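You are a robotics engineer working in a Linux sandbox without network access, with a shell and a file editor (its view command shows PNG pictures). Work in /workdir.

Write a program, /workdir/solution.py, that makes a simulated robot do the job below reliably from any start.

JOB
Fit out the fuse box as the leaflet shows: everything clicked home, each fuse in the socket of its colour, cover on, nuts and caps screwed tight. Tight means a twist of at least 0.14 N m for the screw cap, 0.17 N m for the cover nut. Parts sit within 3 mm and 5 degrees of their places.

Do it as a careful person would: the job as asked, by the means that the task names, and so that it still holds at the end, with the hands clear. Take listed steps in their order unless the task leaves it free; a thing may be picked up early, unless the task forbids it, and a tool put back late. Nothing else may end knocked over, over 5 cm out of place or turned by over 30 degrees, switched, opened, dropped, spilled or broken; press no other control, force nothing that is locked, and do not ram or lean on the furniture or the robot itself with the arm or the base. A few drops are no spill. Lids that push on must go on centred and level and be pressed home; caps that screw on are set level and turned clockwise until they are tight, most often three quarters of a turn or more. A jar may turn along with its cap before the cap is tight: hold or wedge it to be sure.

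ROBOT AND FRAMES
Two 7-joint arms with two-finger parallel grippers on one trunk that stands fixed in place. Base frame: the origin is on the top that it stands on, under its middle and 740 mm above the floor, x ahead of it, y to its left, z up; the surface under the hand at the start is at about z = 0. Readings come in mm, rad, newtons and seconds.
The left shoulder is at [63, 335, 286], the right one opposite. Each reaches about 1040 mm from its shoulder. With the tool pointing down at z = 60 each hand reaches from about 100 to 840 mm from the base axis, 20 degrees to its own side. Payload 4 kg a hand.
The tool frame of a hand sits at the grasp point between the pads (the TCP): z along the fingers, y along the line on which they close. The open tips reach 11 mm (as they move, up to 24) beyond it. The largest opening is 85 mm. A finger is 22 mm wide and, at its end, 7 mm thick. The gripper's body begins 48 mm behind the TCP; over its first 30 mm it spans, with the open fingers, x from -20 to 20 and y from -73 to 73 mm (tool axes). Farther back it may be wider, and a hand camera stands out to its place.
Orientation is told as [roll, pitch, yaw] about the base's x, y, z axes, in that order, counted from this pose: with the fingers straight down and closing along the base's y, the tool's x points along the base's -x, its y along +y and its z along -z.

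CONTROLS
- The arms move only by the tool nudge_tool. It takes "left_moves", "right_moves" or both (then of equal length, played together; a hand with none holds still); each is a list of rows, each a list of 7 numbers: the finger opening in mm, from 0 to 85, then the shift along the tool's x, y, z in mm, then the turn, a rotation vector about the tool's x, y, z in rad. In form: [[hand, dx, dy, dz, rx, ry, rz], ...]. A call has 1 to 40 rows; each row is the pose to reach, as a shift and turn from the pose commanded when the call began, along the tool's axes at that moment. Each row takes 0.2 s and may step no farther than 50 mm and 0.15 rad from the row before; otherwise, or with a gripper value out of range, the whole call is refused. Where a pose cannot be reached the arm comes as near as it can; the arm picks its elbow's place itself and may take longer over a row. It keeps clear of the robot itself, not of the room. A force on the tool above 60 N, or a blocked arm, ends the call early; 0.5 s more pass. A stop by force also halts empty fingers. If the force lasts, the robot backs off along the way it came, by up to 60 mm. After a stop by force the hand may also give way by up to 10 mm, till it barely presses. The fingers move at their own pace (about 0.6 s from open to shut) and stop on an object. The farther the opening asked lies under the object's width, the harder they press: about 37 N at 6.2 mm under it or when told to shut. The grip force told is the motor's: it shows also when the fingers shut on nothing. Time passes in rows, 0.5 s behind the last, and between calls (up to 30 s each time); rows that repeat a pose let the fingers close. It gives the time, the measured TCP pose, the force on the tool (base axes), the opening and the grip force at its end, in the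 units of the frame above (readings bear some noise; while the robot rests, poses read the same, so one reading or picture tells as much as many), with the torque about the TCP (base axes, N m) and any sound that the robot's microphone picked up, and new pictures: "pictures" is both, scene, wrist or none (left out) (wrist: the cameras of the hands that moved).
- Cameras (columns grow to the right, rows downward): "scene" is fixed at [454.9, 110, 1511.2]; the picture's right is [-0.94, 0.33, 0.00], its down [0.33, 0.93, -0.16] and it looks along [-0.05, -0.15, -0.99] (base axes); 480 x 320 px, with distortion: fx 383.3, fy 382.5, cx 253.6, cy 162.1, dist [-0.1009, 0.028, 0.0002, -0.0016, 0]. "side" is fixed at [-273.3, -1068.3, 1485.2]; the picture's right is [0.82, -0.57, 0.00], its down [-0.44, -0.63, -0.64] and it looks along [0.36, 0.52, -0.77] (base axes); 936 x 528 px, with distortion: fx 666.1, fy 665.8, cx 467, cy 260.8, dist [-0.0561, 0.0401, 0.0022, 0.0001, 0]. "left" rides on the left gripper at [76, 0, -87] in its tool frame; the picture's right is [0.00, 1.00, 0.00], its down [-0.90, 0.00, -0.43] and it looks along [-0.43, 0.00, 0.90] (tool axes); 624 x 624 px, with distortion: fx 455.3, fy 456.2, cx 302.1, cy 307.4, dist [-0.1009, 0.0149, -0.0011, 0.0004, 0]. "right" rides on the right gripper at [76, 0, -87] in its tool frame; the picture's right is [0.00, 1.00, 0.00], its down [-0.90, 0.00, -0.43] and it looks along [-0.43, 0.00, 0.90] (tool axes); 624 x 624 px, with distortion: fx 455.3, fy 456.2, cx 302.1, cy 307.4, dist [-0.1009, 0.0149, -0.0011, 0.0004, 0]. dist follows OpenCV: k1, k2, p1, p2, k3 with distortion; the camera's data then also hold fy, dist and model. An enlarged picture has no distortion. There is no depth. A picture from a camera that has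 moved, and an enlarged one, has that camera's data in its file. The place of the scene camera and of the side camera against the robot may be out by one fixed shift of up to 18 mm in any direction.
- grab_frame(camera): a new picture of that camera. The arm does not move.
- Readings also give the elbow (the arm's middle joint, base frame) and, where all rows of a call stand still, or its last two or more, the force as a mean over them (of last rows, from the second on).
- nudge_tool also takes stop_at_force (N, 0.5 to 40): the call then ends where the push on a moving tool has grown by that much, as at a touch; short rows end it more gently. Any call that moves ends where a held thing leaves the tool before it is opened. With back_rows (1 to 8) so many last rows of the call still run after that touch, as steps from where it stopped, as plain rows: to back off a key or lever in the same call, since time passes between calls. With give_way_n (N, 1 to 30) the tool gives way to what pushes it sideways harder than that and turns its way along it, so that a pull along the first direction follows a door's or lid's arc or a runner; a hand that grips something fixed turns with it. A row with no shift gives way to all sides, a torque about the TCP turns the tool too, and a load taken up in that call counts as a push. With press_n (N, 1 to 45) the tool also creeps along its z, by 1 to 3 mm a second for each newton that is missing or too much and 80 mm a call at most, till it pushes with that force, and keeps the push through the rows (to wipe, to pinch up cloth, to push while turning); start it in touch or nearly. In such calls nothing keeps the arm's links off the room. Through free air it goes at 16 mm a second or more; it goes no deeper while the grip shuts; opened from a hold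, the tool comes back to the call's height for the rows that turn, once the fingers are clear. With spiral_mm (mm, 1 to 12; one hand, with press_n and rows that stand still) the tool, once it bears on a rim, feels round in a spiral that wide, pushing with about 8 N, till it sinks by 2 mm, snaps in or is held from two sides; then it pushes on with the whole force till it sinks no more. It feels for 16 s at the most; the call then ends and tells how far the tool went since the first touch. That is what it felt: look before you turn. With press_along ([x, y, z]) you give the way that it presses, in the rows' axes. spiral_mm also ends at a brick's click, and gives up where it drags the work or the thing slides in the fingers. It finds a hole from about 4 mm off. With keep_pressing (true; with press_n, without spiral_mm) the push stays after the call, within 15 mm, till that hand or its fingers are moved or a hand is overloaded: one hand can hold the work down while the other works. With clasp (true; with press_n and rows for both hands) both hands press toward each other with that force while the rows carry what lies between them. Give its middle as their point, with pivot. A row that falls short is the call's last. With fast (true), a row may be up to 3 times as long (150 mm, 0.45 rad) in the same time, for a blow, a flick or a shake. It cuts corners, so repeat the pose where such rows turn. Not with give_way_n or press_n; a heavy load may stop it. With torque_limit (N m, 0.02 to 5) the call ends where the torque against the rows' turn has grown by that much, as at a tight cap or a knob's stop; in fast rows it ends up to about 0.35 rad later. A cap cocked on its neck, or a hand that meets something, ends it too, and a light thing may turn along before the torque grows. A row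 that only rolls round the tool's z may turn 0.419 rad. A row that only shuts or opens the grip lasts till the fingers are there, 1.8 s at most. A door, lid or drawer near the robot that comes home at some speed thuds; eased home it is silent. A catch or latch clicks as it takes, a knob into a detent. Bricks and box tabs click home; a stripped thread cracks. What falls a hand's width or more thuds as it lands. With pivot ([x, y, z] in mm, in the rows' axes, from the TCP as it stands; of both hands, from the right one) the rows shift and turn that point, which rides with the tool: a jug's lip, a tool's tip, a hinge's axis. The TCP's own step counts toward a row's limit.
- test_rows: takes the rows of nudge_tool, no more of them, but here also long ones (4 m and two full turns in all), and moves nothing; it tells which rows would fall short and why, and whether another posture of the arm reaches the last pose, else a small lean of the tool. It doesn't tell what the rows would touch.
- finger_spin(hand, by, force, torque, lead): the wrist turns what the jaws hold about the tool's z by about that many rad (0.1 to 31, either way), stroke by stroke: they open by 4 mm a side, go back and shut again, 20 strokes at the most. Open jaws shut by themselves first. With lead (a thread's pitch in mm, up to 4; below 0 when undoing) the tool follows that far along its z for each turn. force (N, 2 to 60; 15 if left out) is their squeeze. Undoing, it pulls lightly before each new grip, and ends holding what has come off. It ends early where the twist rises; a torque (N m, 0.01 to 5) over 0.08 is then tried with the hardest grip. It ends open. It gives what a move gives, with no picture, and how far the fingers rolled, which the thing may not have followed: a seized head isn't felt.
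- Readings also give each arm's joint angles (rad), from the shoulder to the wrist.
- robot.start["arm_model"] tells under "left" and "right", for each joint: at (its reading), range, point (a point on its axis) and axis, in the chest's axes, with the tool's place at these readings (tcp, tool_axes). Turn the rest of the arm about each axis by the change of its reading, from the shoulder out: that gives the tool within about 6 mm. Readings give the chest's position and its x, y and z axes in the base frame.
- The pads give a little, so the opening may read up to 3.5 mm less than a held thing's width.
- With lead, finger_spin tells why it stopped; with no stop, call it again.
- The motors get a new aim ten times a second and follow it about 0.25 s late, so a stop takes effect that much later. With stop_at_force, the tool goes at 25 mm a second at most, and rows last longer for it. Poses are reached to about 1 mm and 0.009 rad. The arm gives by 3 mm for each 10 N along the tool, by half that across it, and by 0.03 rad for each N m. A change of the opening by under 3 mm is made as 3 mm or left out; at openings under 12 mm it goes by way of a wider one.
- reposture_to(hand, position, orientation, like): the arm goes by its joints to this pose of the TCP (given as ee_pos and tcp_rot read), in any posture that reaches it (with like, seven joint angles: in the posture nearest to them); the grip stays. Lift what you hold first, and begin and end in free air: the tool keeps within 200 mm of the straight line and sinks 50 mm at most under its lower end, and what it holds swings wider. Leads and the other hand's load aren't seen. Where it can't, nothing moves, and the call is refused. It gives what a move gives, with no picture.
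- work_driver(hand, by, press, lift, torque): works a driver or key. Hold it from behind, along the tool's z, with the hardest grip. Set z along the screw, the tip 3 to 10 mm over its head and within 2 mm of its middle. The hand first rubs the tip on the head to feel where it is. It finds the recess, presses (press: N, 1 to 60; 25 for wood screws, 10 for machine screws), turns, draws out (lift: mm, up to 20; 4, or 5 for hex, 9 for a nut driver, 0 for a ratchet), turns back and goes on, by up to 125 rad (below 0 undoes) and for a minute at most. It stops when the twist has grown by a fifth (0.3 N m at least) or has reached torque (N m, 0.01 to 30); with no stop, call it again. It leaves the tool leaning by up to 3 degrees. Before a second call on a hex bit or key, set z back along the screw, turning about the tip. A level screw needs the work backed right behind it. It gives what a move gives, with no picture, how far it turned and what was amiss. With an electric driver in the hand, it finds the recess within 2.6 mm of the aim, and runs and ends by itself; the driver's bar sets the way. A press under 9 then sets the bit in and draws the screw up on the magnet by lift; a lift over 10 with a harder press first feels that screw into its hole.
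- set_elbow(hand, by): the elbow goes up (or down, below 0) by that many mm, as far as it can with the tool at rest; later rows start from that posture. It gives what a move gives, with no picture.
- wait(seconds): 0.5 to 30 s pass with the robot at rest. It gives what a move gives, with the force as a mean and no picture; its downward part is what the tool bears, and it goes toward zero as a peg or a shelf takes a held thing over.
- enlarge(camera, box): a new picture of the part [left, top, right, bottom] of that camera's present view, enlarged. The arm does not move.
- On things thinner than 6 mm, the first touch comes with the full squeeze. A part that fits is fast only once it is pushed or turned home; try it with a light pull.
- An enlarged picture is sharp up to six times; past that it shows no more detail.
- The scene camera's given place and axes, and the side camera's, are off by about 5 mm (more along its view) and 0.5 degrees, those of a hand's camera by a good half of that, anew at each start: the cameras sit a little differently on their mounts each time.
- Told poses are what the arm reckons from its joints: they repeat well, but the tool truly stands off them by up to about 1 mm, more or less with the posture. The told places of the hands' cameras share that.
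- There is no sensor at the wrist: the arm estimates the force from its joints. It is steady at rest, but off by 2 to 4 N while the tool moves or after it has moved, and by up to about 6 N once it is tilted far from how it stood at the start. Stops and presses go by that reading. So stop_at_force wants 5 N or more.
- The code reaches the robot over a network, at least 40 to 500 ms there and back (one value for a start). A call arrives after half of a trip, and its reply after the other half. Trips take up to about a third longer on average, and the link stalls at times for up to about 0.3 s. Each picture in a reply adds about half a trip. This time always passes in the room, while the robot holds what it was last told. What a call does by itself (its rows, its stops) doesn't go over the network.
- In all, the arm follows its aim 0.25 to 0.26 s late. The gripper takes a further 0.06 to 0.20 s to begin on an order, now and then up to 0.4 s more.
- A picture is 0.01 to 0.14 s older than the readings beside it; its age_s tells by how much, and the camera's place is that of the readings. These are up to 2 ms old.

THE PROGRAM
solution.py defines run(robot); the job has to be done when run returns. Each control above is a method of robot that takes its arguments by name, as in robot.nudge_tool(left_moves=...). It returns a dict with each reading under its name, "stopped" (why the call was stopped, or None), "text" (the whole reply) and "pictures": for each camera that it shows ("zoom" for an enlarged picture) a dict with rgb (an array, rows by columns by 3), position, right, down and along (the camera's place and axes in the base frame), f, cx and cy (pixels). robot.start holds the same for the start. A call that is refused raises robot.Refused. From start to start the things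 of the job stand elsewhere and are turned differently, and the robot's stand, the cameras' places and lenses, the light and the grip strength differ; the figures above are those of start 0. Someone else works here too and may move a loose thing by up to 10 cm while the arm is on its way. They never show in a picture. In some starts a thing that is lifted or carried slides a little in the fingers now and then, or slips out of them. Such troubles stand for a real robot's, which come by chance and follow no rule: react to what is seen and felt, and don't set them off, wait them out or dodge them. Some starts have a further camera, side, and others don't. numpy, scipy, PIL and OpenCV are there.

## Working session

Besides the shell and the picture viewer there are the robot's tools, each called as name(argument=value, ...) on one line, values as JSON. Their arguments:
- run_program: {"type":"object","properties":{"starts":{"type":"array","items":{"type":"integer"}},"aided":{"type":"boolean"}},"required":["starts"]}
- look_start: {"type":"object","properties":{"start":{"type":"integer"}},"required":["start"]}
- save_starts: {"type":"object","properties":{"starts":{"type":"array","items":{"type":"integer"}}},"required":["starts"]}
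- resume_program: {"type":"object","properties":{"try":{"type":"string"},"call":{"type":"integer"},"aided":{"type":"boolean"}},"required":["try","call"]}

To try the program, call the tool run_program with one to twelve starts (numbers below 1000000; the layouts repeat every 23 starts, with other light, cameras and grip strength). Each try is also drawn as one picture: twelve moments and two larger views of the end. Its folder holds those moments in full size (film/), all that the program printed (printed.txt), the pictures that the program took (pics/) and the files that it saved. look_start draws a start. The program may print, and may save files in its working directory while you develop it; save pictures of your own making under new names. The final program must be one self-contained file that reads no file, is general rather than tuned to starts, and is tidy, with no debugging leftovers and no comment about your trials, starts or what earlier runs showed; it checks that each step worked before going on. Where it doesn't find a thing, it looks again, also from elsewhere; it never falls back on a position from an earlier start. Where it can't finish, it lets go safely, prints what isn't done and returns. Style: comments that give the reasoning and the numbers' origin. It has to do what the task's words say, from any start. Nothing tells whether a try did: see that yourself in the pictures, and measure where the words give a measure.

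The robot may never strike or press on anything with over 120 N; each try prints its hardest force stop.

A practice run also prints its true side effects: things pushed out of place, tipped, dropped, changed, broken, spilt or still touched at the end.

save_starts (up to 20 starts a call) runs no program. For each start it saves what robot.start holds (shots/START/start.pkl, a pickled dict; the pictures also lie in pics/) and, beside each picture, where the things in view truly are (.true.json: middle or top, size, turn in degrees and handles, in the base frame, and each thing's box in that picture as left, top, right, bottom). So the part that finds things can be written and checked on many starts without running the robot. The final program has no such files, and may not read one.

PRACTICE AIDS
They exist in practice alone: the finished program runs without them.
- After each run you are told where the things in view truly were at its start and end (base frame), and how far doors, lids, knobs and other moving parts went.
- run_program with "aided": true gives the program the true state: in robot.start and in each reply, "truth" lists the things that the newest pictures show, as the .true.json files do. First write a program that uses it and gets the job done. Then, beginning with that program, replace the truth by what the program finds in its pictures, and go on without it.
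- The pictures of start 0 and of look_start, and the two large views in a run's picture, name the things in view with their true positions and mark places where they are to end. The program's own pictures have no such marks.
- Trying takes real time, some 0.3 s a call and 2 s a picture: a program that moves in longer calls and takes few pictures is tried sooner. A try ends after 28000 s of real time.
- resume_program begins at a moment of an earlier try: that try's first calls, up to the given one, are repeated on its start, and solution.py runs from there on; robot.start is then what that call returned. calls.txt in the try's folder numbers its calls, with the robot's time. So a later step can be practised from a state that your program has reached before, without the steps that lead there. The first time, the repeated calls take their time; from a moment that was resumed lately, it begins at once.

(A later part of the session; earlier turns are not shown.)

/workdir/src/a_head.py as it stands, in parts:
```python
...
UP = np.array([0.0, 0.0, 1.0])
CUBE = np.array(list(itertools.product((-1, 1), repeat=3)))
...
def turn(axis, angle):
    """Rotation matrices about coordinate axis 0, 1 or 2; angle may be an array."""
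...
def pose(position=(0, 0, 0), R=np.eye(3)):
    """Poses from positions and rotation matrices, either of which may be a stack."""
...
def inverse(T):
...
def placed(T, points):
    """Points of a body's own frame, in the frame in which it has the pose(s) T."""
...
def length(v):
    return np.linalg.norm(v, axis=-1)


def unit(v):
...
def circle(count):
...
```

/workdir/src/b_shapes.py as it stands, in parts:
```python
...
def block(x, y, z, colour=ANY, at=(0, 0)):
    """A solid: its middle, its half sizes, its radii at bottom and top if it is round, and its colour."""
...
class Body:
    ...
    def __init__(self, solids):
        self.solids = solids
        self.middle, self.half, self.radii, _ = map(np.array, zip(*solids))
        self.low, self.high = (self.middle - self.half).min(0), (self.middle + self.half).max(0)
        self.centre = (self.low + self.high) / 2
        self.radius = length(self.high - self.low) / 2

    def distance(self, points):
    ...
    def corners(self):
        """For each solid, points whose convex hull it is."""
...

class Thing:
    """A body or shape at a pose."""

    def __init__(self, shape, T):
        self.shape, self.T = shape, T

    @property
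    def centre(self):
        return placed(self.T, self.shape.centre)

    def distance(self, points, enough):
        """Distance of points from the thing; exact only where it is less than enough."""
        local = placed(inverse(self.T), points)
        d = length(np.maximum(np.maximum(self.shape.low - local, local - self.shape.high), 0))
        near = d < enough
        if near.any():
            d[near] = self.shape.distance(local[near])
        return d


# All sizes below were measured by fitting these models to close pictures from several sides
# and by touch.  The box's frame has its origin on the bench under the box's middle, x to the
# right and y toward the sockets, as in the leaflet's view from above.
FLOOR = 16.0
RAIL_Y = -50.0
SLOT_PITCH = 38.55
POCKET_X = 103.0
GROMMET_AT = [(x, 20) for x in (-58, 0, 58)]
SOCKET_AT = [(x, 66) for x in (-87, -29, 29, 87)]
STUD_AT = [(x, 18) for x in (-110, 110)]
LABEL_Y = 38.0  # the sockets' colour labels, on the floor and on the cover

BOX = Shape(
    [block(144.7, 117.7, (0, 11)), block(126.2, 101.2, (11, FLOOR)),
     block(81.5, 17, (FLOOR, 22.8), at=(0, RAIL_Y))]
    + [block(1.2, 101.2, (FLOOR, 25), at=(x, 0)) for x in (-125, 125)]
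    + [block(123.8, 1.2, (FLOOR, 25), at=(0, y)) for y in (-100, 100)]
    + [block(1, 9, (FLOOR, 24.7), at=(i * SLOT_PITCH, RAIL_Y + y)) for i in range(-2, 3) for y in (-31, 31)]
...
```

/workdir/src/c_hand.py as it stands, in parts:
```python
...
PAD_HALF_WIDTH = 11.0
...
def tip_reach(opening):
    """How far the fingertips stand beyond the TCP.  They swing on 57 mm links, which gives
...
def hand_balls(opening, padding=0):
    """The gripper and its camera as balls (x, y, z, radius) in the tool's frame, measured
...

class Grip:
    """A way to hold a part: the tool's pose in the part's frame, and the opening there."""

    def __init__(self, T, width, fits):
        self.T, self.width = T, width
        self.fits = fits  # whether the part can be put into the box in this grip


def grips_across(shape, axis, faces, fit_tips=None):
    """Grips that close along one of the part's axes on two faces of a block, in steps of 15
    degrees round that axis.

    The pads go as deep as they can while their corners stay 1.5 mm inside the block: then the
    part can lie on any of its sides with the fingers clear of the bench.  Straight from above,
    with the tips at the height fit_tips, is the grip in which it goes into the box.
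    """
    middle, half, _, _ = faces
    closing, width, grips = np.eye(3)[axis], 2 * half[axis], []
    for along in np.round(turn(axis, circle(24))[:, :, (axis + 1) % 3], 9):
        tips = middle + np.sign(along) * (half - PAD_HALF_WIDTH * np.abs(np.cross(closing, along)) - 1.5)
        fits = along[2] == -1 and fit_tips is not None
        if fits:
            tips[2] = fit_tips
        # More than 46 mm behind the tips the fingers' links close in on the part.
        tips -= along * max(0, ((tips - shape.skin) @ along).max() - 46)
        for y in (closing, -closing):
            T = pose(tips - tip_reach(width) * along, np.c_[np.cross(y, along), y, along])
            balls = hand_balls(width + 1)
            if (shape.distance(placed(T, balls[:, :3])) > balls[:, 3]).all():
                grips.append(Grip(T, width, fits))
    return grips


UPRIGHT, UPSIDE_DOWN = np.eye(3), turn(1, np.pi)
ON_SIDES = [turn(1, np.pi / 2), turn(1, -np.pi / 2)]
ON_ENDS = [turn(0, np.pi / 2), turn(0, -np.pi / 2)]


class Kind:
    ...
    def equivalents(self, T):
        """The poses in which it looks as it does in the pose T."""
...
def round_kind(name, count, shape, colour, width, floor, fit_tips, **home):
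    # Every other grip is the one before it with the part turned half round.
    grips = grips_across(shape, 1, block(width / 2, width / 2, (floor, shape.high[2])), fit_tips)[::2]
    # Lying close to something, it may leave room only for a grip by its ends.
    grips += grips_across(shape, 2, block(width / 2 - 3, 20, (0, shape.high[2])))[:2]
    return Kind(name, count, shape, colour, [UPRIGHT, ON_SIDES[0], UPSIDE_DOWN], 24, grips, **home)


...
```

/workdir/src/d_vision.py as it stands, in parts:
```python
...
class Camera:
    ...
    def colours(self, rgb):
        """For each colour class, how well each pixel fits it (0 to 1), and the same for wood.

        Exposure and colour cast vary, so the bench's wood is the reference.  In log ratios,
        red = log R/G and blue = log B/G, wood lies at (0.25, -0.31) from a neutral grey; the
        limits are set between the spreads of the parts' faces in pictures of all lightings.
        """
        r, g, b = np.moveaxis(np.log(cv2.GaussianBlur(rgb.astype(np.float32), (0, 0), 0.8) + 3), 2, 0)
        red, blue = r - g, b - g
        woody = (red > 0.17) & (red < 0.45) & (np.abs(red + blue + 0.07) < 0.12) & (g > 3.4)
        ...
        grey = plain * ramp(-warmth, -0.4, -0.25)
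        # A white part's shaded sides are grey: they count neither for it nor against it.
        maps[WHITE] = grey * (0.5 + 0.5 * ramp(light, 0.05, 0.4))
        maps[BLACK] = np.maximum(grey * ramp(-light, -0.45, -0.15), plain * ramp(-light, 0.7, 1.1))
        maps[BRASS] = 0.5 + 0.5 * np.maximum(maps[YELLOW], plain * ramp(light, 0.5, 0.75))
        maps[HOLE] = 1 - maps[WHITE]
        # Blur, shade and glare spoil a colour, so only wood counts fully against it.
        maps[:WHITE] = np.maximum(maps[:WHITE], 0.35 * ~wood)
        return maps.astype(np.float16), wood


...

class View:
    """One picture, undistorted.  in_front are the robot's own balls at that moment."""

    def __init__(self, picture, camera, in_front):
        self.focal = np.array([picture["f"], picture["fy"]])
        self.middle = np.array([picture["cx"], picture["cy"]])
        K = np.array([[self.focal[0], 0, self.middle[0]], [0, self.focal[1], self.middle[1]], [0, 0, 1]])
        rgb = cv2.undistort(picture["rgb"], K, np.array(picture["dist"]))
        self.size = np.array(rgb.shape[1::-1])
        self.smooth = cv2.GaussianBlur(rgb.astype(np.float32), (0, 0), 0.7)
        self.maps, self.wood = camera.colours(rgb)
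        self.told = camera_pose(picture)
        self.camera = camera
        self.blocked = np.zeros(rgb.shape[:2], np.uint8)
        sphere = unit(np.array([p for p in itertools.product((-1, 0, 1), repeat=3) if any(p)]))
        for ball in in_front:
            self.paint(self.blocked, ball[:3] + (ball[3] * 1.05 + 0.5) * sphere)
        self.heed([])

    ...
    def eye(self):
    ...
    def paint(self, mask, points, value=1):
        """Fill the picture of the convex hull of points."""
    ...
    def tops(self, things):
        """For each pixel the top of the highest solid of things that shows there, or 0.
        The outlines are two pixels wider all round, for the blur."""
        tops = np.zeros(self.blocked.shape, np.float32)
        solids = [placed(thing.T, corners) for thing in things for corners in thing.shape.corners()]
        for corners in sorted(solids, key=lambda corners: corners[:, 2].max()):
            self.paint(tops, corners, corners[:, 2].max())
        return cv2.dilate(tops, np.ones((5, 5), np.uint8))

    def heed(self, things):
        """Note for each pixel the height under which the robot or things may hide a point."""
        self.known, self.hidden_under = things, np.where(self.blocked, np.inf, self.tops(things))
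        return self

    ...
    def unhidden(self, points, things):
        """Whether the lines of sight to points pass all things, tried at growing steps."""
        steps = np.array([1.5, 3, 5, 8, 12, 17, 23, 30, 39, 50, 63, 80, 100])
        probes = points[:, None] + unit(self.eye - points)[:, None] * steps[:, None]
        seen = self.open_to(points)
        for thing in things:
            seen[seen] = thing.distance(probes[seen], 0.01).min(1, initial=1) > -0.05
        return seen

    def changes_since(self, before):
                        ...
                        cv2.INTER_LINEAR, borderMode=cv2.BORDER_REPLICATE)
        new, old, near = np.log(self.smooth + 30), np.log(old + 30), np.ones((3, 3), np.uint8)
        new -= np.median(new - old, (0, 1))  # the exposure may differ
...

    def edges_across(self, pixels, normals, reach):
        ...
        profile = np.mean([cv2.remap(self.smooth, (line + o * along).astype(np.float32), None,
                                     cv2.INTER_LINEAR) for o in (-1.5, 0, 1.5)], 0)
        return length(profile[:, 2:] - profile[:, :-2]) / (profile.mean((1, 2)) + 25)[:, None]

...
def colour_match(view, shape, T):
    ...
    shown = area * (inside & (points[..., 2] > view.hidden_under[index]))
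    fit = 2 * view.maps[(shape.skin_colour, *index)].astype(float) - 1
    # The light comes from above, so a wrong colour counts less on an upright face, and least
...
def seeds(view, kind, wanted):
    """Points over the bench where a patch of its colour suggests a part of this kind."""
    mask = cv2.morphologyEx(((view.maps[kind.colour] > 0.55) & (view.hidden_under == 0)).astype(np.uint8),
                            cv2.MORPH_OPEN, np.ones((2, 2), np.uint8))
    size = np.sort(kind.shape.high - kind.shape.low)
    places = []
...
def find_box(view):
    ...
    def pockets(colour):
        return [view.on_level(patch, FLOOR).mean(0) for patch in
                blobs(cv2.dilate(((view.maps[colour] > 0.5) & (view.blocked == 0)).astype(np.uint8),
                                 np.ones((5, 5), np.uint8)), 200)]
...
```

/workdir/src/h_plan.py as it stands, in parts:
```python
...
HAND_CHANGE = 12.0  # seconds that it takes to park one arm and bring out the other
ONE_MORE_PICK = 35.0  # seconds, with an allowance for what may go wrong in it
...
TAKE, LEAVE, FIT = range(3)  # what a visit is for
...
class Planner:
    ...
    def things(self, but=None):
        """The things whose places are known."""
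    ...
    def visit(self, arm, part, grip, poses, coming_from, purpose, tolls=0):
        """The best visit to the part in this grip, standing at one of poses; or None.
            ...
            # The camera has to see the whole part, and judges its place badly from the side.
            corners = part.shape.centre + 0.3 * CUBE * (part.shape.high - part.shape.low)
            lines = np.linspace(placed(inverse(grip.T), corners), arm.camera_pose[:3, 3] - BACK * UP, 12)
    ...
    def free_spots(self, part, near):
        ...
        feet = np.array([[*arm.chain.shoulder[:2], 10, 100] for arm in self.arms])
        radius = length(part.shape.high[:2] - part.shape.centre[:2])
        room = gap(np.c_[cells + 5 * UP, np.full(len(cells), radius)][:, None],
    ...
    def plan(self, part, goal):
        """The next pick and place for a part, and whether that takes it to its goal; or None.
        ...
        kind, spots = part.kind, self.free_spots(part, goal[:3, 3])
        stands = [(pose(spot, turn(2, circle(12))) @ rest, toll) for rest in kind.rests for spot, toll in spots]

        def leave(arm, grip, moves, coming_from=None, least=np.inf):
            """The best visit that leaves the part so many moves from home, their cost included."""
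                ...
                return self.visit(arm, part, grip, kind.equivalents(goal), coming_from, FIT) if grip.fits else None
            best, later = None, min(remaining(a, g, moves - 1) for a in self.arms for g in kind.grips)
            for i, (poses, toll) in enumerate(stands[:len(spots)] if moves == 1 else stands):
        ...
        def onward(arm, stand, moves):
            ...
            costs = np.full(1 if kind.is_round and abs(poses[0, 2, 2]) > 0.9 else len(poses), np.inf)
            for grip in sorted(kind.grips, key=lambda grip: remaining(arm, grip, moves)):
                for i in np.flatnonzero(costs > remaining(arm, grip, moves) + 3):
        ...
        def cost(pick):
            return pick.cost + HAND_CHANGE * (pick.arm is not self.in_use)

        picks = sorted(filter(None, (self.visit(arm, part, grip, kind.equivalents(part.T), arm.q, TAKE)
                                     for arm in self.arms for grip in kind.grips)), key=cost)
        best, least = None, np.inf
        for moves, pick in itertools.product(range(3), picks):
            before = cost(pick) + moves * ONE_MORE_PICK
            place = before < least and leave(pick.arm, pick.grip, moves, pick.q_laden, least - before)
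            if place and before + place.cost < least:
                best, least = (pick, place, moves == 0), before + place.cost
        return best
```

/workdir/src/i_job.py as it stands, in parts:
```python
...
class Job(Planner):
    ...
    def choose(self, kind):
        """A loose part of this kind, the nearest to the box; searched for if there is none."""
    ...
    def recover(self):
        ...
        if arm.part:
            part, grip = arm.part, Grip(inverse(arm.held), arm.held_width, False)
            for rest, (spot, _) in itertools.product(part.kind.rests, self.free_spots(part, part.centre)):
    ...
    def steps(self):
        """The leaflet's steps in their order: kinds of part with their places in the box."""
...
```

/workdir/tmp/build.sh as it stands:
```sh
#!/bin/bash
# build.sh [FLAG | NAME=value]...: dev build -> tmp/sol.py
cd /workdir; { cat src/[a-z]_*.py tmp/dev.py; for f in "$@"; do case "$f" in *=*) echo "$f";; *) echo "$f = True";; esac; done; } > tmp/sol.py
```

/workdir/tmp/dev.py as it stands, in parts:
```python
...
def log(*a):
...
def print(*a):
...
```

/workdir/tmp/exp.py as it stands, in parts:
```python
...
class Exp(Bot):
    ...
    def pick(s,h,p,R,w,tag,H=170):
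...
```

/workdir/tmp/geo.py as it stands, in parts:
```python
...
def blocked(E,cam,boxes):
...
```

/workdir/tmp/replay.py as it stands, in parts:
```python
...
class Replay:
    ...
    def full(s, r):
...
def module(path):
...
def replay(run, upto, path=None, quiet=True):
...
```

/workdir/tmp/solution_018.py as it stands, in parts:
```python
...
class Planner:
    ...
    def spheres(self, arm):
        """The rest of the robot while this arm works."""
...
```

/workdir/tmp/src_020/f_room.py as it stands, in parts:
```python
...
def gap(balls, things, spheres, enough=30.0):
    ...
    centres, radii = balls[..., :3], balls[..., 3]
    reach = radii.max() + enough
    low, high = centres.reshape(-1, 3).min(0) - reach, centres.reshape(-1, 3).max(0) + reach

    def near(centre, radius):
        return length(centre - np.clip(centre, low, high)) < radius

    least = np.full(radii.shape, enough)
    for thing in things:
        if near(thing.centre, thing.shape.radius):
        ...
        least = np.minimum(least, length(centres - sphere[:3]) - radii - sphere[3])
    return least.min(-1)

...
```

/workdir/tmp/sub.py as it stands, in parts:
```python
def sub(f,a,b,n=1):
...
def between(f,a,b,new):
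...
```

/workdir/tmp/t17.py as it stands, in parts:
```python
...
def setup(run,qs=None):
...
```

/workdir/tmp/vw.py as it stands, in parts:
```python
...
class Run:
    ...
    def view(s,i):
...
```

```bash
cd /workdir/tmp; cat replay.py sub.py; cat t17.py | head -40; free -m; nproc
```

```text
"""replay(run, upto, path): run a solution on recorded replies up to (and incl.) call `upto`; returns (module, job, frames)."""
import sys, importlib.util, io, contextlib
sys.path.insert(0,'/workdir/tmp')
from rec import *
class Stop(BaseException): pass
class Replay:
    class Refused(Exception): pass
    def __init__(s, rec, upto, S): s.rec, s.upto, s.i, s.S = rec, upto, 0, S; s.start = s.full(rec[0][2])
    def full(s, r):
        r = dict(r); r['pictures'] = {c: pic(r, c) for c in r['pictures']}; return r
    def __getattr__(s, name):
        def call(**k):
            s.i += 1; s.S._S['n'] = s.i
            if s.i > s.upto or s.i >= len(s.rec): raise Stop()
            n, kk, r = s.rec[s.i]
            if n != name: print('MISMATCH', s.i, n, name); raise Stop()
            if isinstance(r, str): raise s.Refused(r)
            s.S._S['t'] = r.get('time_s', s.S._S['t'])
            return s.full(r)
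        return call
def module(path):
    spec = importlib.util.spec_from_file_location('sol', path); S = importlib.util.module_from_spec(spec); sys.modules['sol'] = S; spec.loader.exec_module(S); return S
def replay(run, upto, path=None, quiet=True):
    S = module(path or f'/workdir/runs/{run}/solution.py'); rec = load(run); R = Replay(rec, upto, S)
    frames = {}
    with contextlib.redirect_stdout(io.StringIO()) if quiet else contextlib.nullcontext():
        try: S._run(R)
        except Stop:
            tb = sys.exc_info()[2]
            while tb: frames[tb.tb_frame.f_code.co_name] = dict(tb.tb_frame.f_locals); tb = tb.tb_next
    job = frames.get('run', {}).get('job')
    return S, job, frames, R
def sub(f,a,b,n=1):
    f='/workdir/src/'+{x[0]:x for x in __import__('os').listdir('/workdir/src')}[f] if len(f)==1 else f
    s=open(f).read(); assert s.count(a)>=1,(f,a); assert n==0 or s.count(a)==1,('many',f,a); open(f,'w').write(s.replace(a,b))
def between(f,a,b,new):
    f='/workdir/src/'+{x[0]:x for x in __import__('os').listdir('/workdir/src')}[f] if len(f)==1 else f
    s=open(f).read(); assert s.count(a)==1,(f,a); i=s.index(a); j=s.index(b,i+1) if b else len(s); open(f,'w').write(s[:i]+new+s[j:])
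from fake import *
def setup(run,qs=None):
    from rec import load
    rec=load(run); box,parts,cols=pickle.load(open(f'/workdir/runs/{run}/layout.pkl','rb'))
    from rec import pic
    st=dict(rec[0][2]); st['pictures']={c:pic(st,c) for c in st['pictures']}
    r=Fake(st); j=r.job=Job(r); K={k.name:k for k in KINDS}
    j.box=box; j.furniture=furniture(box); j.parts=[Part(K[n],T,q) for n,T,q in parts]; j.socket_colours=cols
    for a in j.arms: a.box=box; r.q[a.hand]=PARKED.copy()
    for a in j.arms: a._read(r.reply()); a.aim=a.T
    return r,j
if __name__=='__main__':
    r,j=setup('018_start20'); k,g=j.steps()[0]; p=j.choose(k); pick,place,final=j.plan(p,g); arm=pick.arm
    print(p.centre,pick.q,pick.q_free,pick.free[-1][:3,3]); sp=j.spheres(arm)
    q=np.linspace(arm.q,pick.q_free,12); print(j.room_at(arm,q,sp).round(),arm.chain.tool(q)[:,:3,3].round().T)
    print([j.route(arm,pick.q_free,[]) is not None for _ in range(3)])
               total        used        free      shared  buff/cache   available
Mem:            3984         345        3355          13         507        3639
Swap:              0           0           0
2
```

```bash
cd /workdir/tmp; cat > t40.py <<'E'
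import sys, cProfile, pstats, resource, time
from replay import *
run, upto = sys.argv[1], int(sys.argv[2]); path = sys.argv[3] if len(sys.argv) > 3 else None
pr = cProfile.Profile(); t=time.process_time(); pr.enable()
S, job, frames, R = replay(run, upto, path)
pr.disable(); print('calls', R.i, 'cpu', time.process_time()-t, 'maxrss MB', resource.getrusage(0).ru_maxrss/1024)
st = pstats.Stats(pr); rows = [(v[3], v[2], v[0], k[2]) for k, v in st.stats.items() if 'sol' in k[0]]
for c, s, n, name in sorted(rows, reverse=True)[:42]: print('%7.1f %7.1f %7d %s' % (c, s, n, name))
E
OMP_NUM_THREADS=1 OPENBLAS_NUM_THREADS=1 python t40.py 023_start17 285
```

```text
calls 286 cpu 275.642377191 maxrss MB 426.16015625
  274.9     0.0       1 run
  207.4     0.0       7 _fit2
  207.4     0.0       7 fit
  186.7     0.0      14 come_to
  144.3     0.0      14 plan
  142.3     2.3   71292 visit
  134.9     0.1     364 leave
  104.6    13.2   91099 gap
   95.8     0.1     742 best_match
   95.1     0.2   67301 room
   83.5    21.2  734748 distance
   73.5     2.0    3757 fit_edges
   67.0     0.0       1 get_to_know
   63.9     0.0      15 notice
   63.4     1.6   14998 edge_profiles
   59.3     0.0      15 find_parts
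   57.1     0.2     226 onward
   52.7     0.0   32042 <genexpr>
   52.7     0.0    1708 remaining
   51.0     2.5 3398661 length
   45.5     3.0   16618 unhidden
   41.0     0.0      13 look_closely
   40.9    11.5   55292 colour_match
   40.5     0.0   38841 colour_score
   40.3     0.1   90692 <genexpr>
   40.3     0.0      13 find_again
   33.4     0.0      29 search
   29.4     0.5    5612 flat_guesses
   27.3    25.4 3028252 placed
   21.6     3.6 2131206 near
   18.7     2.9    8414 follow
   13.1     0.0      14 choose
   13.0     1.6   32076 postures
   12.2     0.0       1 look_in_box
   11.9     0.0       1 find_fallen
   11.6     0.1       4 free_guesses
   11.3     7.7   84101 distance
   10.6    10.3  248281 project
   10.1     2.4   72575 lookup
    9.4     0.6  764546 inverse
    9.0     0.0    2210 <genexpr>
    8.3     3.4   57646 frames
```

```bash
cd /workdir/tmp; cp -r ../src src_023; cat > p6.py <<'E'
from sub import *
# --- speed
sub('a','''    return np.linalg.norm(v, axis=-1)''','''    return np.sqrt(np.einsum("...i,...i", v, v))''')
between('b','class Thing:','# All sizes below','''class Thing:
    """A body or shape at a pose."""

    def __init__(self, shape, T):
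        self.shape, self.T = shape, T

    @property
    def T(self):
        return self._T

    @T.setter
    def T(self, T):
        self._T, self.centre = T, placed(T, self.shape.centre)
        self.into_bounds = pose(-self.shape.centre) @ inverse(T)

    def distance(self, points, enough):
        """Distance of points from the thing; exact only where it is less than enough."""
        local = placed(self.into_bounds, points)
        d = length(np.maximum(np.abs(local) - self.shape.bounds, 0))
        near = d < enough
        if near.any():
            d[near] = self.shape.distance(local[near] + self.shape.centre)
        return d


def things_near(things, points, reach):
    """Those of things whose bounds come within reach of the box that holds points."""
    if not things:
        return []
    points = points.reshape(-1, 3)
    low, high = points.min(0), points.max(0)
    frames, bounds = np.array([t.into_bounds for t in things]), np.array([t.shape.bounds for t in things])
    apart = np.abs(placed(frames, (low + high) / 2)) - np.abs(frames[:, :3, :3]) @ (high - low) / 2 - bounds
    return list(itertools.compress(things, length(np.maximum(apart, 0)) < reach))


''')
sub('b','''        self.centre = (self.low + self.high) / 2
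        self.radius = length(self.high - self.low) / 2
''','''        self.centre, self.bounds = (self.high + self.low) / 2, (self.high - self.low) / 2
        self.radius = length(self.bounds)
''')
between('f','    reach = radii.max() + enough','    return least.min(-1)','''    reach = radii.max() + enough
    least = np.full(radii.shape, enough)
    for thing in things_near(things, centres, reach):
        least = np.minimum(least, thing.distance(centres, radii + enough) - radii)
    low, high = centres.reshape(-1, 3).min(0), centres.reshape(-1, 3).max(0)
    for sphere in spheres[length(spheres[:, :3] - spheres[:, :3].clip(low, high)) < spheres[:, 3] + reach]:
        least = np.minimum(least, length(centres - sphere[:3]) - radii - sphere[3])
''')
sub('d','''        for thing in things:
            seen[seen] =''','''        for thing in things_near(things, probes, 0.01) if len(points) else []:
            seen[seen] =''')
sub('d','size = np.sort(kind.shape.high - kind.shape.low)','size = np.sort(2 * kind.shape.bounds)')
sub('h','0.3 * CUBE * (part.shape.high - part.shape.low)','0.6 * CUBE * part.shape.bounds')
sub('h','length(part.shape.high[:2] - part.shape.centre[:2])','length(part.shape.bounds[:2])')
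# --- memory
sub('d','how well each pixel fits it (0 to 1), and the same for wood.','how well each pixel fits it (in per cent), and which pixels are wood.')
sub('d','return maps.astype(np.float16), wood','return (100 * maps + 0.5).astype(np.uint8), wood')
sub('d','fit = 2 * view.maps[(shape.skin_colour, *index)].astype(float) - 1','fit = view.maps[(shape.skin_colour, *index)] / 50 - 1')
sub('d','view.maps[kind.colour] > 0.55','view.maps[kind.colour] > 55')
sub('d','view.maps[colour] > 0.5)','view.maps[colour] > 50)')
sub('d','''        self.smooth = cv2.GaussianBlur(rgb.astype(np.float32), (0, 0), 0.7)''','''        self.smooth = cv2.GaussianBlur(rgb.astype(np.uint16) * SHADES, (0, 0), 0.7)''')
sub('d','''class View:
''','''SHADES = 100  # steps to each grey level of a smoothed picture


class View:
''')
sub('d','new, old, near = np.log(self.smooth + 30), np.log(old + 30), np.ones((3, 3), np.uint8)','new, old, near = np.log(self.smooth / SHADES + 30), np.log(old / SHADES + 30), np.ones((3, 3), np.uint8)')
sub('d','cv2.INTER_LINEAR) for o in (-1.5, 0, 1.5)], 0)','cv2.INTER_LINEAR) for o in (-1.5, 0, 1.5)], 0) / SHADES')
sub('d','tops = np.zeros(self.blocked.shape, np.float32)','tops = np.zeros_like(self.blocked)')
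sub('d','''            self.paint(tops, corners, corners[:, 2].max())''','''            self.paint(tops, corners, np.ceil(corners[:, 2].max()))''')
sub('d','np.where(self.blocked, np.inf, self.tops(things))','np.maximum(255 * self.blocked, self.tops(things))')
# --- shallow grips
between('c','class Grip:','UPRIGHT, UPSIDE_DOWN =','''class Grip:
    """A way to hold a part: the tool's pose in the part's frame, and the opening there."""

    def __init__(self, T, width, fits=False, shallow=False):
        self.T, self.width, self.shallow = T, width, shallow
        self.fits = fits  # whether the part can be put into the box in this grip


def grips_across(shape, axis, faces, fit_tips=None):
    """Grips that close along one of the part's axes on two faces of a block, in steps of 15
    degrees round that axis.

    The pads go as deep as they can while their corners stay 1.5 mm inside the block: then the
    part can lie on any of its sides with the fingers clear of the bench.  Straight from above,
    with the tips at the height fit_tips, is the grip in which it goes into the box.  For a part
    that has fallen between other things there are shallow grips, 4 mm past the block's middle.
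    """
    middle, half, _, _ = faces
    closing, width, grips = np.eye(3)[axis], 2 * half[axis], []
    for along, shallow in itertools.product(np.round(turn(axis, circle(24))[:, :, (axis + 1) % 3], 9), (False, True)):
        tips = middle + np.sign(along) * (half - PAD_HALF_WIDTH * np.abs(np.cross(closing, along)) - 1.5)
        fits = along[2] == -1 and fit_tips is not None and not shallow
        if fits:
            tips[2] = fit_tips
        if shallow:
            tips = middle + 4 * along
        # More than 46 mm behind the tips the fingers' links close in on the part.
        tips -= along * max(0, ((tips - shape.skin) @ along).max() - 46)
        for y in (closing, -closing):
            T = pose(tips - tip_reach(width) * along, np.c_[np.cross(y, along), y, along])
            balls = hand_balls(width + 1)
            if (shape.distance(placed(T, balls[:, :3])) > balls[:, 3]).all():
                grips.append(Grip(T, width, fits, shallow))
    return grips


''')
sub('c','block(width / 2 - 3, 20, (0, shape.high[2])))[:2]','block(width / 2 - 3, 20, (0, shape.high[2])))[:4]')
sub('i','Grip(inverse(arm.held), arm.held_width, False)','Grip(inverse(arm.held), arm.held_width)')
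sub('h','''        stands = [(pose(spot''','''        deep = [grip for grip in kind.grips if not grip.shallow]
        stands = [(pose(spot''')
sub('h','for a in self.arms for g in kind.grips)','for a in self.arms for g in deep)')
sub('h','for grip in sorted(kind.grips, key=lambda grip: remaining','for grip in sorted(deep, key=lambda grip: remaining')
sub('h','''            return pick.cost + HAND_CHANGE * (pick.arm is not self.in_use)''','''            return pick.cost + HAND_CHANGE * (pick.arm is not self.in_use) + ONE_MORE_PICK * pick.grip.shallow''')
sub('h','''            place = before < least and leave(''','''            place = before + 10 * moves < least and leave(''')
sub('h','''            before = cost(pick) + moves * ONE_MORE_PICK
''','''            before = cost(pick) + moves * ONE_MORE_PICK  # no further move costs under 10 s more
''')
E
python p6.py; bash build.sh; cat > t41.py <<'E'
from replay import *
import importlib, time
S = module('/workdir/tmp/sol.py')
print([(k.name, len(k.grips)) for k in S.KINDS])
for run, n in (('023_start7', 57), ('023_start3', 55), ('023_start13', 59), ('023_start4', 168)):
    S, job, frames, R = replay(run, n, '/workdir/tmp/sol.py', quiet=False)
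    print(run, R.i, list(frames))
E
OMP_NUM_THREADS=1 timeout 560 python t41.py 2>&1 | grep -v "   found\|   box\|mount\|   held\|tight" | cut -c1-170
```

```text
[('grommet', 52), ('earth bar', 192), ('neutral bar', 192), ('main switch', 240), ('earth-leakage breaker', 240), ('timer', 240), ('bell transformer', 240), ('green fuse'
MISMATCH 19 grab_frame reposture_to
023_start7 19 ['replay', 'run', 'get_to_know', 'calibrate', 'look_from', 'travel', 'go', '_reposture', 'call']
MISMATCH 11 grab_frame reposture_to
023_start3 11 ['replay', 'run', 'get_to_know', 'calibrate', 'look_from', 'travel', 'go', '_reposture', 'call']
MISMATCH 20 grab_frame reposture_to
023_start13 20 ['replay', 'run', 'get_to_know', 'calibrate', 'look_from', 'travel', 'go', '_reposture', 'call']
MISMATCH 9 grab_frame reposture_to
023_start4 9 ['replay', 'run', 'get_to_know', 'tour', 'look_from', 'travel', 'go', '_reposture', 'call']
```

```bash
cd /workdir/tmp; python rec.py 023_start4 1 10 | cut -c1-200; cat > t42.py <<'E'
from replay import *
for path in (None, '/workdir/tmp/sol.py'):
    S, job, frames, R = replay('023_start4', 8, path, quiet=False)
    print(R.i, frames['travel']['route'], frames['travel']['goal'])
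E
python t42.py
```

```text
1 repos left {'position': [441.03, 183.7, 452.72], 'orientation': [0.03, -0.33, 0.02]} 
      t 1.8 pos [440.8, 183.5, 453.1] rot [0.028, -0.328, 0.023] F [0.1, 1.0, -1.7] open 85.1 0.0 | None None
2 repos left {'position': [465.56, 328.7, 1122.26], 'orientation': [-2.08, -0.38, 1.78]} 
      t 5.0 pos [466.5, 328.6, 1121.9] rot [-2.079, -0.38, 1.773] F [-1.8, -0.7, -3.6] open 85.1 0.2 | None None
3 repos right {'position': [402.43, -10.66, 417.48], 'orientation': [0.29, -0.19, 0.07]} 
      t 6.3 pos [402.2, -10.9, 417.9] rot [0.281, -0.192, 0.068] F [-1.3, -0.6, -1.0] open 85.1 0.2 | None None
4 repos right {'position': [465.64, -328.54, 1122.19], 'orientation': [2.08, -0.38, -1.78]} 
      t 9.4 pos [466.5, -328.4, 1121.7] rot [2.082, -0.384, -1.775] F [0.9, -3.3, -2.6] open 85.1 0.0 | None None
5 repos left {'position': [465.56, 328.7, 1122.26], 'orientation': [-2.08, -0.38, 1.78]} 
      t 10.2 pos [465.8, 328.5, 1122.2] rot [-2.08, -0.381, 1.775] F [-2.1, -0.1, -3.3] open 85.1 0.1 | None None
6 repos right {'position': [465.64, -328.54, 1122.19], 'orientation': [2.08, -0.38, -1.77]} 
      t 11.2 pos [465.6, -328.5, 1122.1] rot [2.079, -0.375, -1.775] F [0.2, -2.7, -2.8] open 85.1 0.0 | None None
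7 repos right {'position': [533.76, -234.65, 939.46], 'orientation': [1.6, -0.11, -1.36]} 
      t 12.9 pos [533.9, -234.1, 939.2] rot [1.599, -0.115, -1.356] F [-0.6, -2.2, -1.7] open 85.1 0.0 | None None
8 repos right {'position': [226.45, -76.49, 418.81], 'orientation': [0.0, 0.44, -1.57]} 
      t 16.2 pos [225.8, -76.3, 418.6] rot [0.002, 0.445, -1.571] F [-1.2, -2.0, 0.7] open 85.1 0.2 | None None
9 grab_frame right
10 repos right {'position': [374.73, 132.68, 228.81], 'orientation': [0.0, 0.44, -1.57]} 
      t 19.4 pos [374.5, 133.0, 228.6] rot [0.0, 0.445, -1.569] F [-1.7, -1.8, -0.7] open 85.1 0.0 | None NoneTraceback (most recent call last):
  File "/workdir/tmp/t42.py", line 4, in <module>
    print(R.i, frames['travel']['route'], frames['travel']['goal'])
               ~~~~~~^^^^^^^^^^
KeyError: 'travel'
```

```bash
cd /workdir/tmp; cat > t42.py <<'E'
from replay import *
for path in (None, '/workdir/tmp/sol.py'):
    S, job, frames, R = replay('023_start4', 7, path, quiet=False)
    print(R.i, np.array(frames['travel']['route']), frames['travel']['goal'])
E
python t42.py; diff <(sed -n '/^def gap/,/^def gap_between/p' src_023/f_room.py) <(sed -n '/^def gap/,/^def gap_between/p' ../src/f_room.py)
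```

```text
8 [[ 0.23 -0.1   0.06  0.86 -0.06  0.79  1.73]
 [ 0.63 -0.26  0.    1.81 -0.37  1.34  0.99]] [ 0.63 -0.26  0.    1.81 -0.37  1.34  0.99]
8 [[ 0.81  0.13  0.    1.46 -0.32  1.24  0.81]] [ 0.81  0.13  0.    1.46 -0.32  1.24  0.81]
6,10d5
<     low, high = centres.reshape(-1, 3).min(0) - reach, centres.reshape(-1, 3).max(0) + reach
< 
<     def near(centre, radius):
<         return length(centre - np.clip(centre, low, high)) < radius
< 
12,15c7,10
<     for thing in things:
<         if near(thing.centre, thing.shape.radius):
<             least = np.minimum(least, thing.distance(centres, radii + enough) - radii)
<     for sphere in spheres[near(spheres[:, :3], spheres[:, 3])]:
---
>     for thing in things_near(things, centres, reach):
>         least = np.minimum(least, thing.distance(centres, radii + enough) - radii)
>     low, high = centres.reshape(-1, 3).min(0), centres.reshape(-1, 3).max(0)
>     for sphere in spheres[length(spheres[:, :3] - spheres[:, :3].clip(low, high)) < spheres[:, 3] + reach]:
```

```bash
cd /workdir/tmp; cat fake.py | head -30; cat > t41.py <<'E'
from replay import *
import pickle
out = {}
for run, n in (('023_start7', 57), ('023_start3', 55), ('023_start13', 59), ('023_start4', 168)):
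    S, job, frames, R = replay(run, n)
    out[run] = [(p.kind.name, p.T, p.flat, p.installed, p.doubted) for p in job.parts], job.in_use.hand, {a.hand: a.q for a in job.arms}
    print(run, R.i, list(frames))
    pickle.dump(out, open('states.pkl', 'wb'))
E
OMP_NUM_THREADS=1 timeout 560 python t41.py 2>&1 | cut -c1-170
```

```text
"""Kinematic stand-in for the robot, with perfect sight: tests planner and control flow."""
import sys,pickle,time
sys.path.insert(0,'/workdir/tmp')
import sol
from sol import *
from builtins import print
class Refused(Exception): pass
class Fake:
    offline=True; Refused=Refused
    def __init__(s,start):
        s.start=start; s.C={h:Chain(start,h) for h in HANDS}; s.q={h:np.array(start[h+'_joint angles']) for h in HANDS}
        s.op={h:85. for h in HANDS}; s.t=0; s.job=None; s.width=0; s.legs=0
    def reply(s,**k):
        r=dict(stopped=None,time_s=s.t,**k); sol._S['t']=s.t; sol._S['n']+=1
        for h in HANDS:
            T=s.C[h].tool(s.q[h]); r.update({h+'_ee_pos':T[:3,3].tolist(),h+'_tcp_rot':Rotation.from_matrix(T[:3,:3]@TOOL_DOWN).as_euler('xyz').tolist(),h+'_joint angles':s.q[h].tolist(),h+'_opening':s.op[h],h+'_force':[0,0,0]})
        return r
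    def reposture_to(s,hand,position,orientation,like):
        s.t+=travel_time(s.q[hand],np.array(like)); s.q[hand]=np.array(like); s.legs+=1; return s.reply()
    def nudge_tool(s,left_moves=None,right_moves=None,**k):
        h='left' if left_moves else 'right'; rows=np.array(left_moves or right_moves); T0=s.C[h].tool(s.q[h])
        assert len(rows)<=40 and length(np.diff(np.vstack([np.zeros(3),rows[:,1:4]]),axis=0)).max()<=50
        for r in rows:
            T=T0@pose(r[1:4],Rotation.from_rotvec(r[4:]).as_matrix()); old=sol.LIMIT_MARGIN; sol.LIMIT_MARGIN=0.0
            q=s.C[h].follow(s.q[h],T[None]); sol.LIMIT_MARGIN=old
            if q is not None: s.q[h]=q[0]
        s.op[h]=rows[-1,0] or s.width; s.t+=0.5+0.2*len(rows); return s.reply()
    def grab_frame(s,camera):
        p=dict(s.start['pictures'][camera]); arm=s.job.arms[camera=='right']; T=s.C[camera].tool(s.q[camera])@arm.camera_pose
        p.update(position=T[:3,3],right=T[:3,0],down=T[:3,1],along=T[:3,2]); return s.reply(pictures={camera:p})
023_start7 50 ['replay', 'run', '_fit2', 'fit', 'recover', 'put_down', 'travel', 'go', '_reposture', 'call']
023_start3 49 ['replay', 'run', '_fit2', 'fit', 'recover', 'put_down', 'travel', 'go', '_reposture', 'call']
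023_start13 52 ['replay', 'run', '_fit2', 'fit', 'recover', 'put_down', 'travel', 'go', '_reposture', 'call']
023_start4 97 ['replay', 'run', '_fit2', 'fit', 'recover', 'put_down', 'travel', 'go', '_reposture', 'call']
```

```bash
cd /workdir/tmp; cat > t41.py <<'E'
from t17 import *
cases = (('023_start7', (-60.5,-9,29.8), (.8,.13,.59)), ('023_start3', (-60.2,-19.7,27.6), (-.62,.79,.01)), ('023_start13', (-92.1,2.1,27.7), (-.3,.95,-.01)), ('023_start4', (22.9,-79.1,29.5), (-.04,.81,.58)))
for run, c, ax in cases:
    r, j = setup(run); k, g = j.steps()[0]; p = j.choose(k); j.in_use = j.arms[1]
    R = Rotation.align_vectors([unit(np.array(ax))], [UP])[0].as_matrix()
    p.T = pose(placed(j.box, c), R) @ pose(-p.shape.centre); p.flat = False
    t = time.process_time(); plan = j.plan(p, g)
    print(run, plan and (plan[0].arm.hand, plan[0].grip.shallow, plan[0].grip.width, plan[0].T[:3, 2], plan[0].opening, round(plan[0].cost), plan[1].at[:3, 2:].T, round(plan[1].cost)), '%.1f s' % (time.process_time() - t))
E
OMP_NUM_THREADS=1 python t41.py
```

```text
023_start7 ('right', False, 25.0, array([-0.17,  0.04, -0.98]), 41.0, 29, array([[  0.,   0.,   1.],
       [140., 140.,   0.]]), 30) 1.1 s
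023_start3 None 0.5 s
023_start13 ('right', True, 26.0, array([ 0.29,  0.08, -0.95]), 42.0, 29, array([[  0.87,   0.5 ,   0.  ],
       [ 88.74, 113.5 ,  12.4 ]]), 34) 9.3 s
023_start4 None 0.3 s
```

```bash
cd /workdir/tmp; cat > p6.py <<'E'
from sub import *
sub('c','''    def __init__(self, T, width, fits=False, shallow=False):
        self.T, self.width, self.shallow = T, width, shallow
''','''    def __init__(self, T, width, fits=False, depth=None):
        self.T, self.width, self.depth = T, width, depth
''')
sub('c','''class Grip:''','''# How far a grip's tips go past the part's middle; None is as deep as can be.  The shallow ones
# are for a part that has fallen between other things.  2 mm short, friction still holds a round one.
DEPTHS = (None, 4, -2)


class Grip:''')
sub('c','''is the grip in which it goes into the box.  For a part
    that has fallen between other things there are shallow grips, 4 mm past the block's middle.
''','''is the grip in which it goes into the box.
''')
sub('c','for along, shallow in itertools.product(np.round(turn(axis, circle(24))[:, :, (axis + 1) % 3], 9), (False, True)):','for along, depth in itertools.product(np.round(turn(axis, circle(24))[:, :, (axis + 1) % 3], 9), DEPTHS):')
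sub('c','and not shallow','and depth is None')
sub('c','''        if shallow:
            tips = middle + 4 * along
''','''        if depth is not None:
            tips = middle + depth * along
''')
sub('c','Grip(T, width, fits, shallow)','Grip(T, width, fits, depth)')
sub('c','''    grips += grips_across(shape, 2, block(width / 2 - 3, 20, (0, shape.high[2])))[:4]''','''    grips += grips_across(shape, 2, block(width / 2 - 3, 20, (0, shape.high[2])))[:2 * len(DEPTHS)]''')
sub('h','if not grip.shallow]','if grip.depth is None]')
sub('h',' + ONE_MORE_PICK * pick.grip.shallow','')
between('h','        picks = sorted(filter(None','ZZZ' and None,'''        best, least = None, np.inf
        for depth in DEPTHS:
            picks = [self.visit(arm, part, grip, kind.equivalents(part.T), arm.q, TAKE)
                     for arm in self.arms for grip in kind.grips if grip.depth == depth]
            for moves, pick in itertools.product(range(3), sorted(filter(None, picks), key=cost)):
                before = cost(pick) + moves * ONE_MORE_PICK
                # A spot's toll and the pick there come to 10 s at the least.
                place = before + 10 * moves < least and leave(pick.arm, pick.grip, moves, pick.q_laden, least - before)
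                if place and before + place.cost < least:
                    best, least = (pick, place, moves == 0), before + place.cost
            if best:
                break
        return best


''')
E
python p6.py; bash build.sh; sed -i 's/grip.shallow/grip.depth/' t41.py; OMP_NUM_THREADS=1 python t41.py; cat t22.py | head -50
```

```text
023_start7 ('right', None, 25.0, array([-0.17,  0.04, -0.98]), 41.0, 29, array([[  0.,   0.,   1.],
       [140., 140.,   0.]]), 30) 0.9 s
023_start3 ('right', -2, 26.0, array([-0.1 , -0.07, -0.99]), 42.0, 25, array([[ -0.87,   0.5 ,   0.  ],
       [211.26,  73.5 ,  12.4 ]]), 40) 13.9 s
023_start13 ('right', 4, 26.0, array([ 0.29,  0.08, -0.95]), 42.0, 29, array([[  0.87,   0.5 ,   0.  ],
       [ 88.74, 113.5 ,  12.4 ]]), 34) 9.1 s
023_start4 ('right', -2, 25.0, array([ 0.04, -0.16, -0.99]), 41.0, 24, array([[  0.,   0.,   1.],
       [100., 120.,   0.]]), 28) 1.6 s
from t17 import *
import builtins
def trial(run,verbose=False):
    r,j=setup(run)
    sol.fit_edges=lambda v,s,T,*a,**k:(T,1.); sol.colour_match=lambda *a:(1,1,1); sol.SKIP_SCREWING=True
    V=type('V',(),dict(taken_by=lambda s,t:0))(); j.picture=lambda arm:V; Arm.picture=lambda *a:V; j.look_closely=lambda a,p:None; j.press_home=lambda arm,k,home:arm.move(home) or True
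    def search(enough,count):
        for p in j.parts: p.doubted=False
    j.search=search
    take=j.take; n=[0]
    def take2(part,pick): r.width=pick.grip.width; n[0]+=1; take(part,pick)
    j.take=take2; out=[]; t=time.time()
    sol.log=lambda *a:print(*a) if verbose and 'plan' in a[0] or a[0]=='PRINT' else 0
    for k,g in j.steps():
        n[0]=0; ok=j.fit(k,g); out.append(str(n[0]) if ok else 'X')
        if not ok: print('FAILED',k); break
    j.park(); print(run,''.join(out),'sim %.0f legs %d cpu %.0f'%(r.t,r.legs,time.time()-t),flush=True)
if __name__=='__main__':
    for run in sys.argv[1:]: trial(run,len(sys.argv)==2)
```

```bash
cd /workdir/tmp; (OMP_NUM_THREADS=1 timeout 570 python t30.py > a.txt 2>&1 &) ; OMP_NUM_THREADS=1 timeout 570 python t11.py '017_start*' > b.txt 2>&1; tail -8 a.txt | cut -c1-200; tail -25 b.txt | cut -c1-200
```

```text
grommet/2 grommet 114:1.00 118:0.81 123:0.83 128:0.84 0.4s
nut/0 nut 132:0.86 136:0.68 140:0.70 144:0.73 0.4s
nut/1 nut 164:0.85 168:0.81 172:0.80 176:0.79 0.4s
020_start8 grommet 87:0.85 95:0.88 104:0.84 106:0.84 109:0.85 118:0.92 127:0.85 135:0.84 147:0.85 0.5s
020_start8 grommet 161:0.87 165:0.86 168:0.90 172:0.84 177:0.86 181:0.85 0.5s
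020_start12 grommet 102:0.71 106:0.72 122:0.74 137:0.70 139:0.76 0.5s
020_start10 neutral bar 181:0.78 188:0.80 195:0.82 212:0.69 217:0.74 219:0.68 226:0.81 228:0.78 240:0.82 0.5s
0 of 65
BAD 017_start0 26 yellow fuse [203.  16.  25.] up 1 q 0.53 d 378
MISS 017_start0 30 fuse [ 226. -461.   25.]
MISS 017_start0 30 cap [ 304. -253.   17.]
MISS 017_start2 35 cap [ 419. -396.   17.]
BAD 017_start4 31 neutral bar [354. -94.  32.] up 0 q 0.56 d 105
BAD 017_start4 40 cap [95.  1. 17.] up -0 q 0.52 d 7
MISS 017_start4 8 fuse [355. -93.  25.]
MISS 017_start4 38 fuse [355. -93.  25.]
MISS 017_start4 40 fuse [355. -93.  25.]
BAD 017_start7 24 yellow fuse [ 159. -241.   11.] up 0 q 0.72 d 7
BAD 017_start7 26 neutral bar [ 392. -358.   32.] up 0 q 0.62 d 110
MISS 017_start7 26 main switch [ 295. -376.   18.]
MISS 017_start9 26 fuse [ 183. -173.   25.]
MISS 017_start9 26 fuse [ 165. -296.   25.]
MISS 017_start9 26 earth bar [ 365. -420.    7.]
{'ok': 395, 'bad': 5, 'miss': 10, 't': 419.8211269378662, 'views': 77}
{'bell transformer': [0.64, 0.72, 0.8], 'neutral bar': [0.67, 0.85, 0.94], 'earth bar': [0.69, 0.72, 0.89], 'cap': [0.51, 0.58, 0.68], 'nut': [0.57, 0.76, 0.88], 'fuse': [0.52, 0.63, 0.75], 'grommet':
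```

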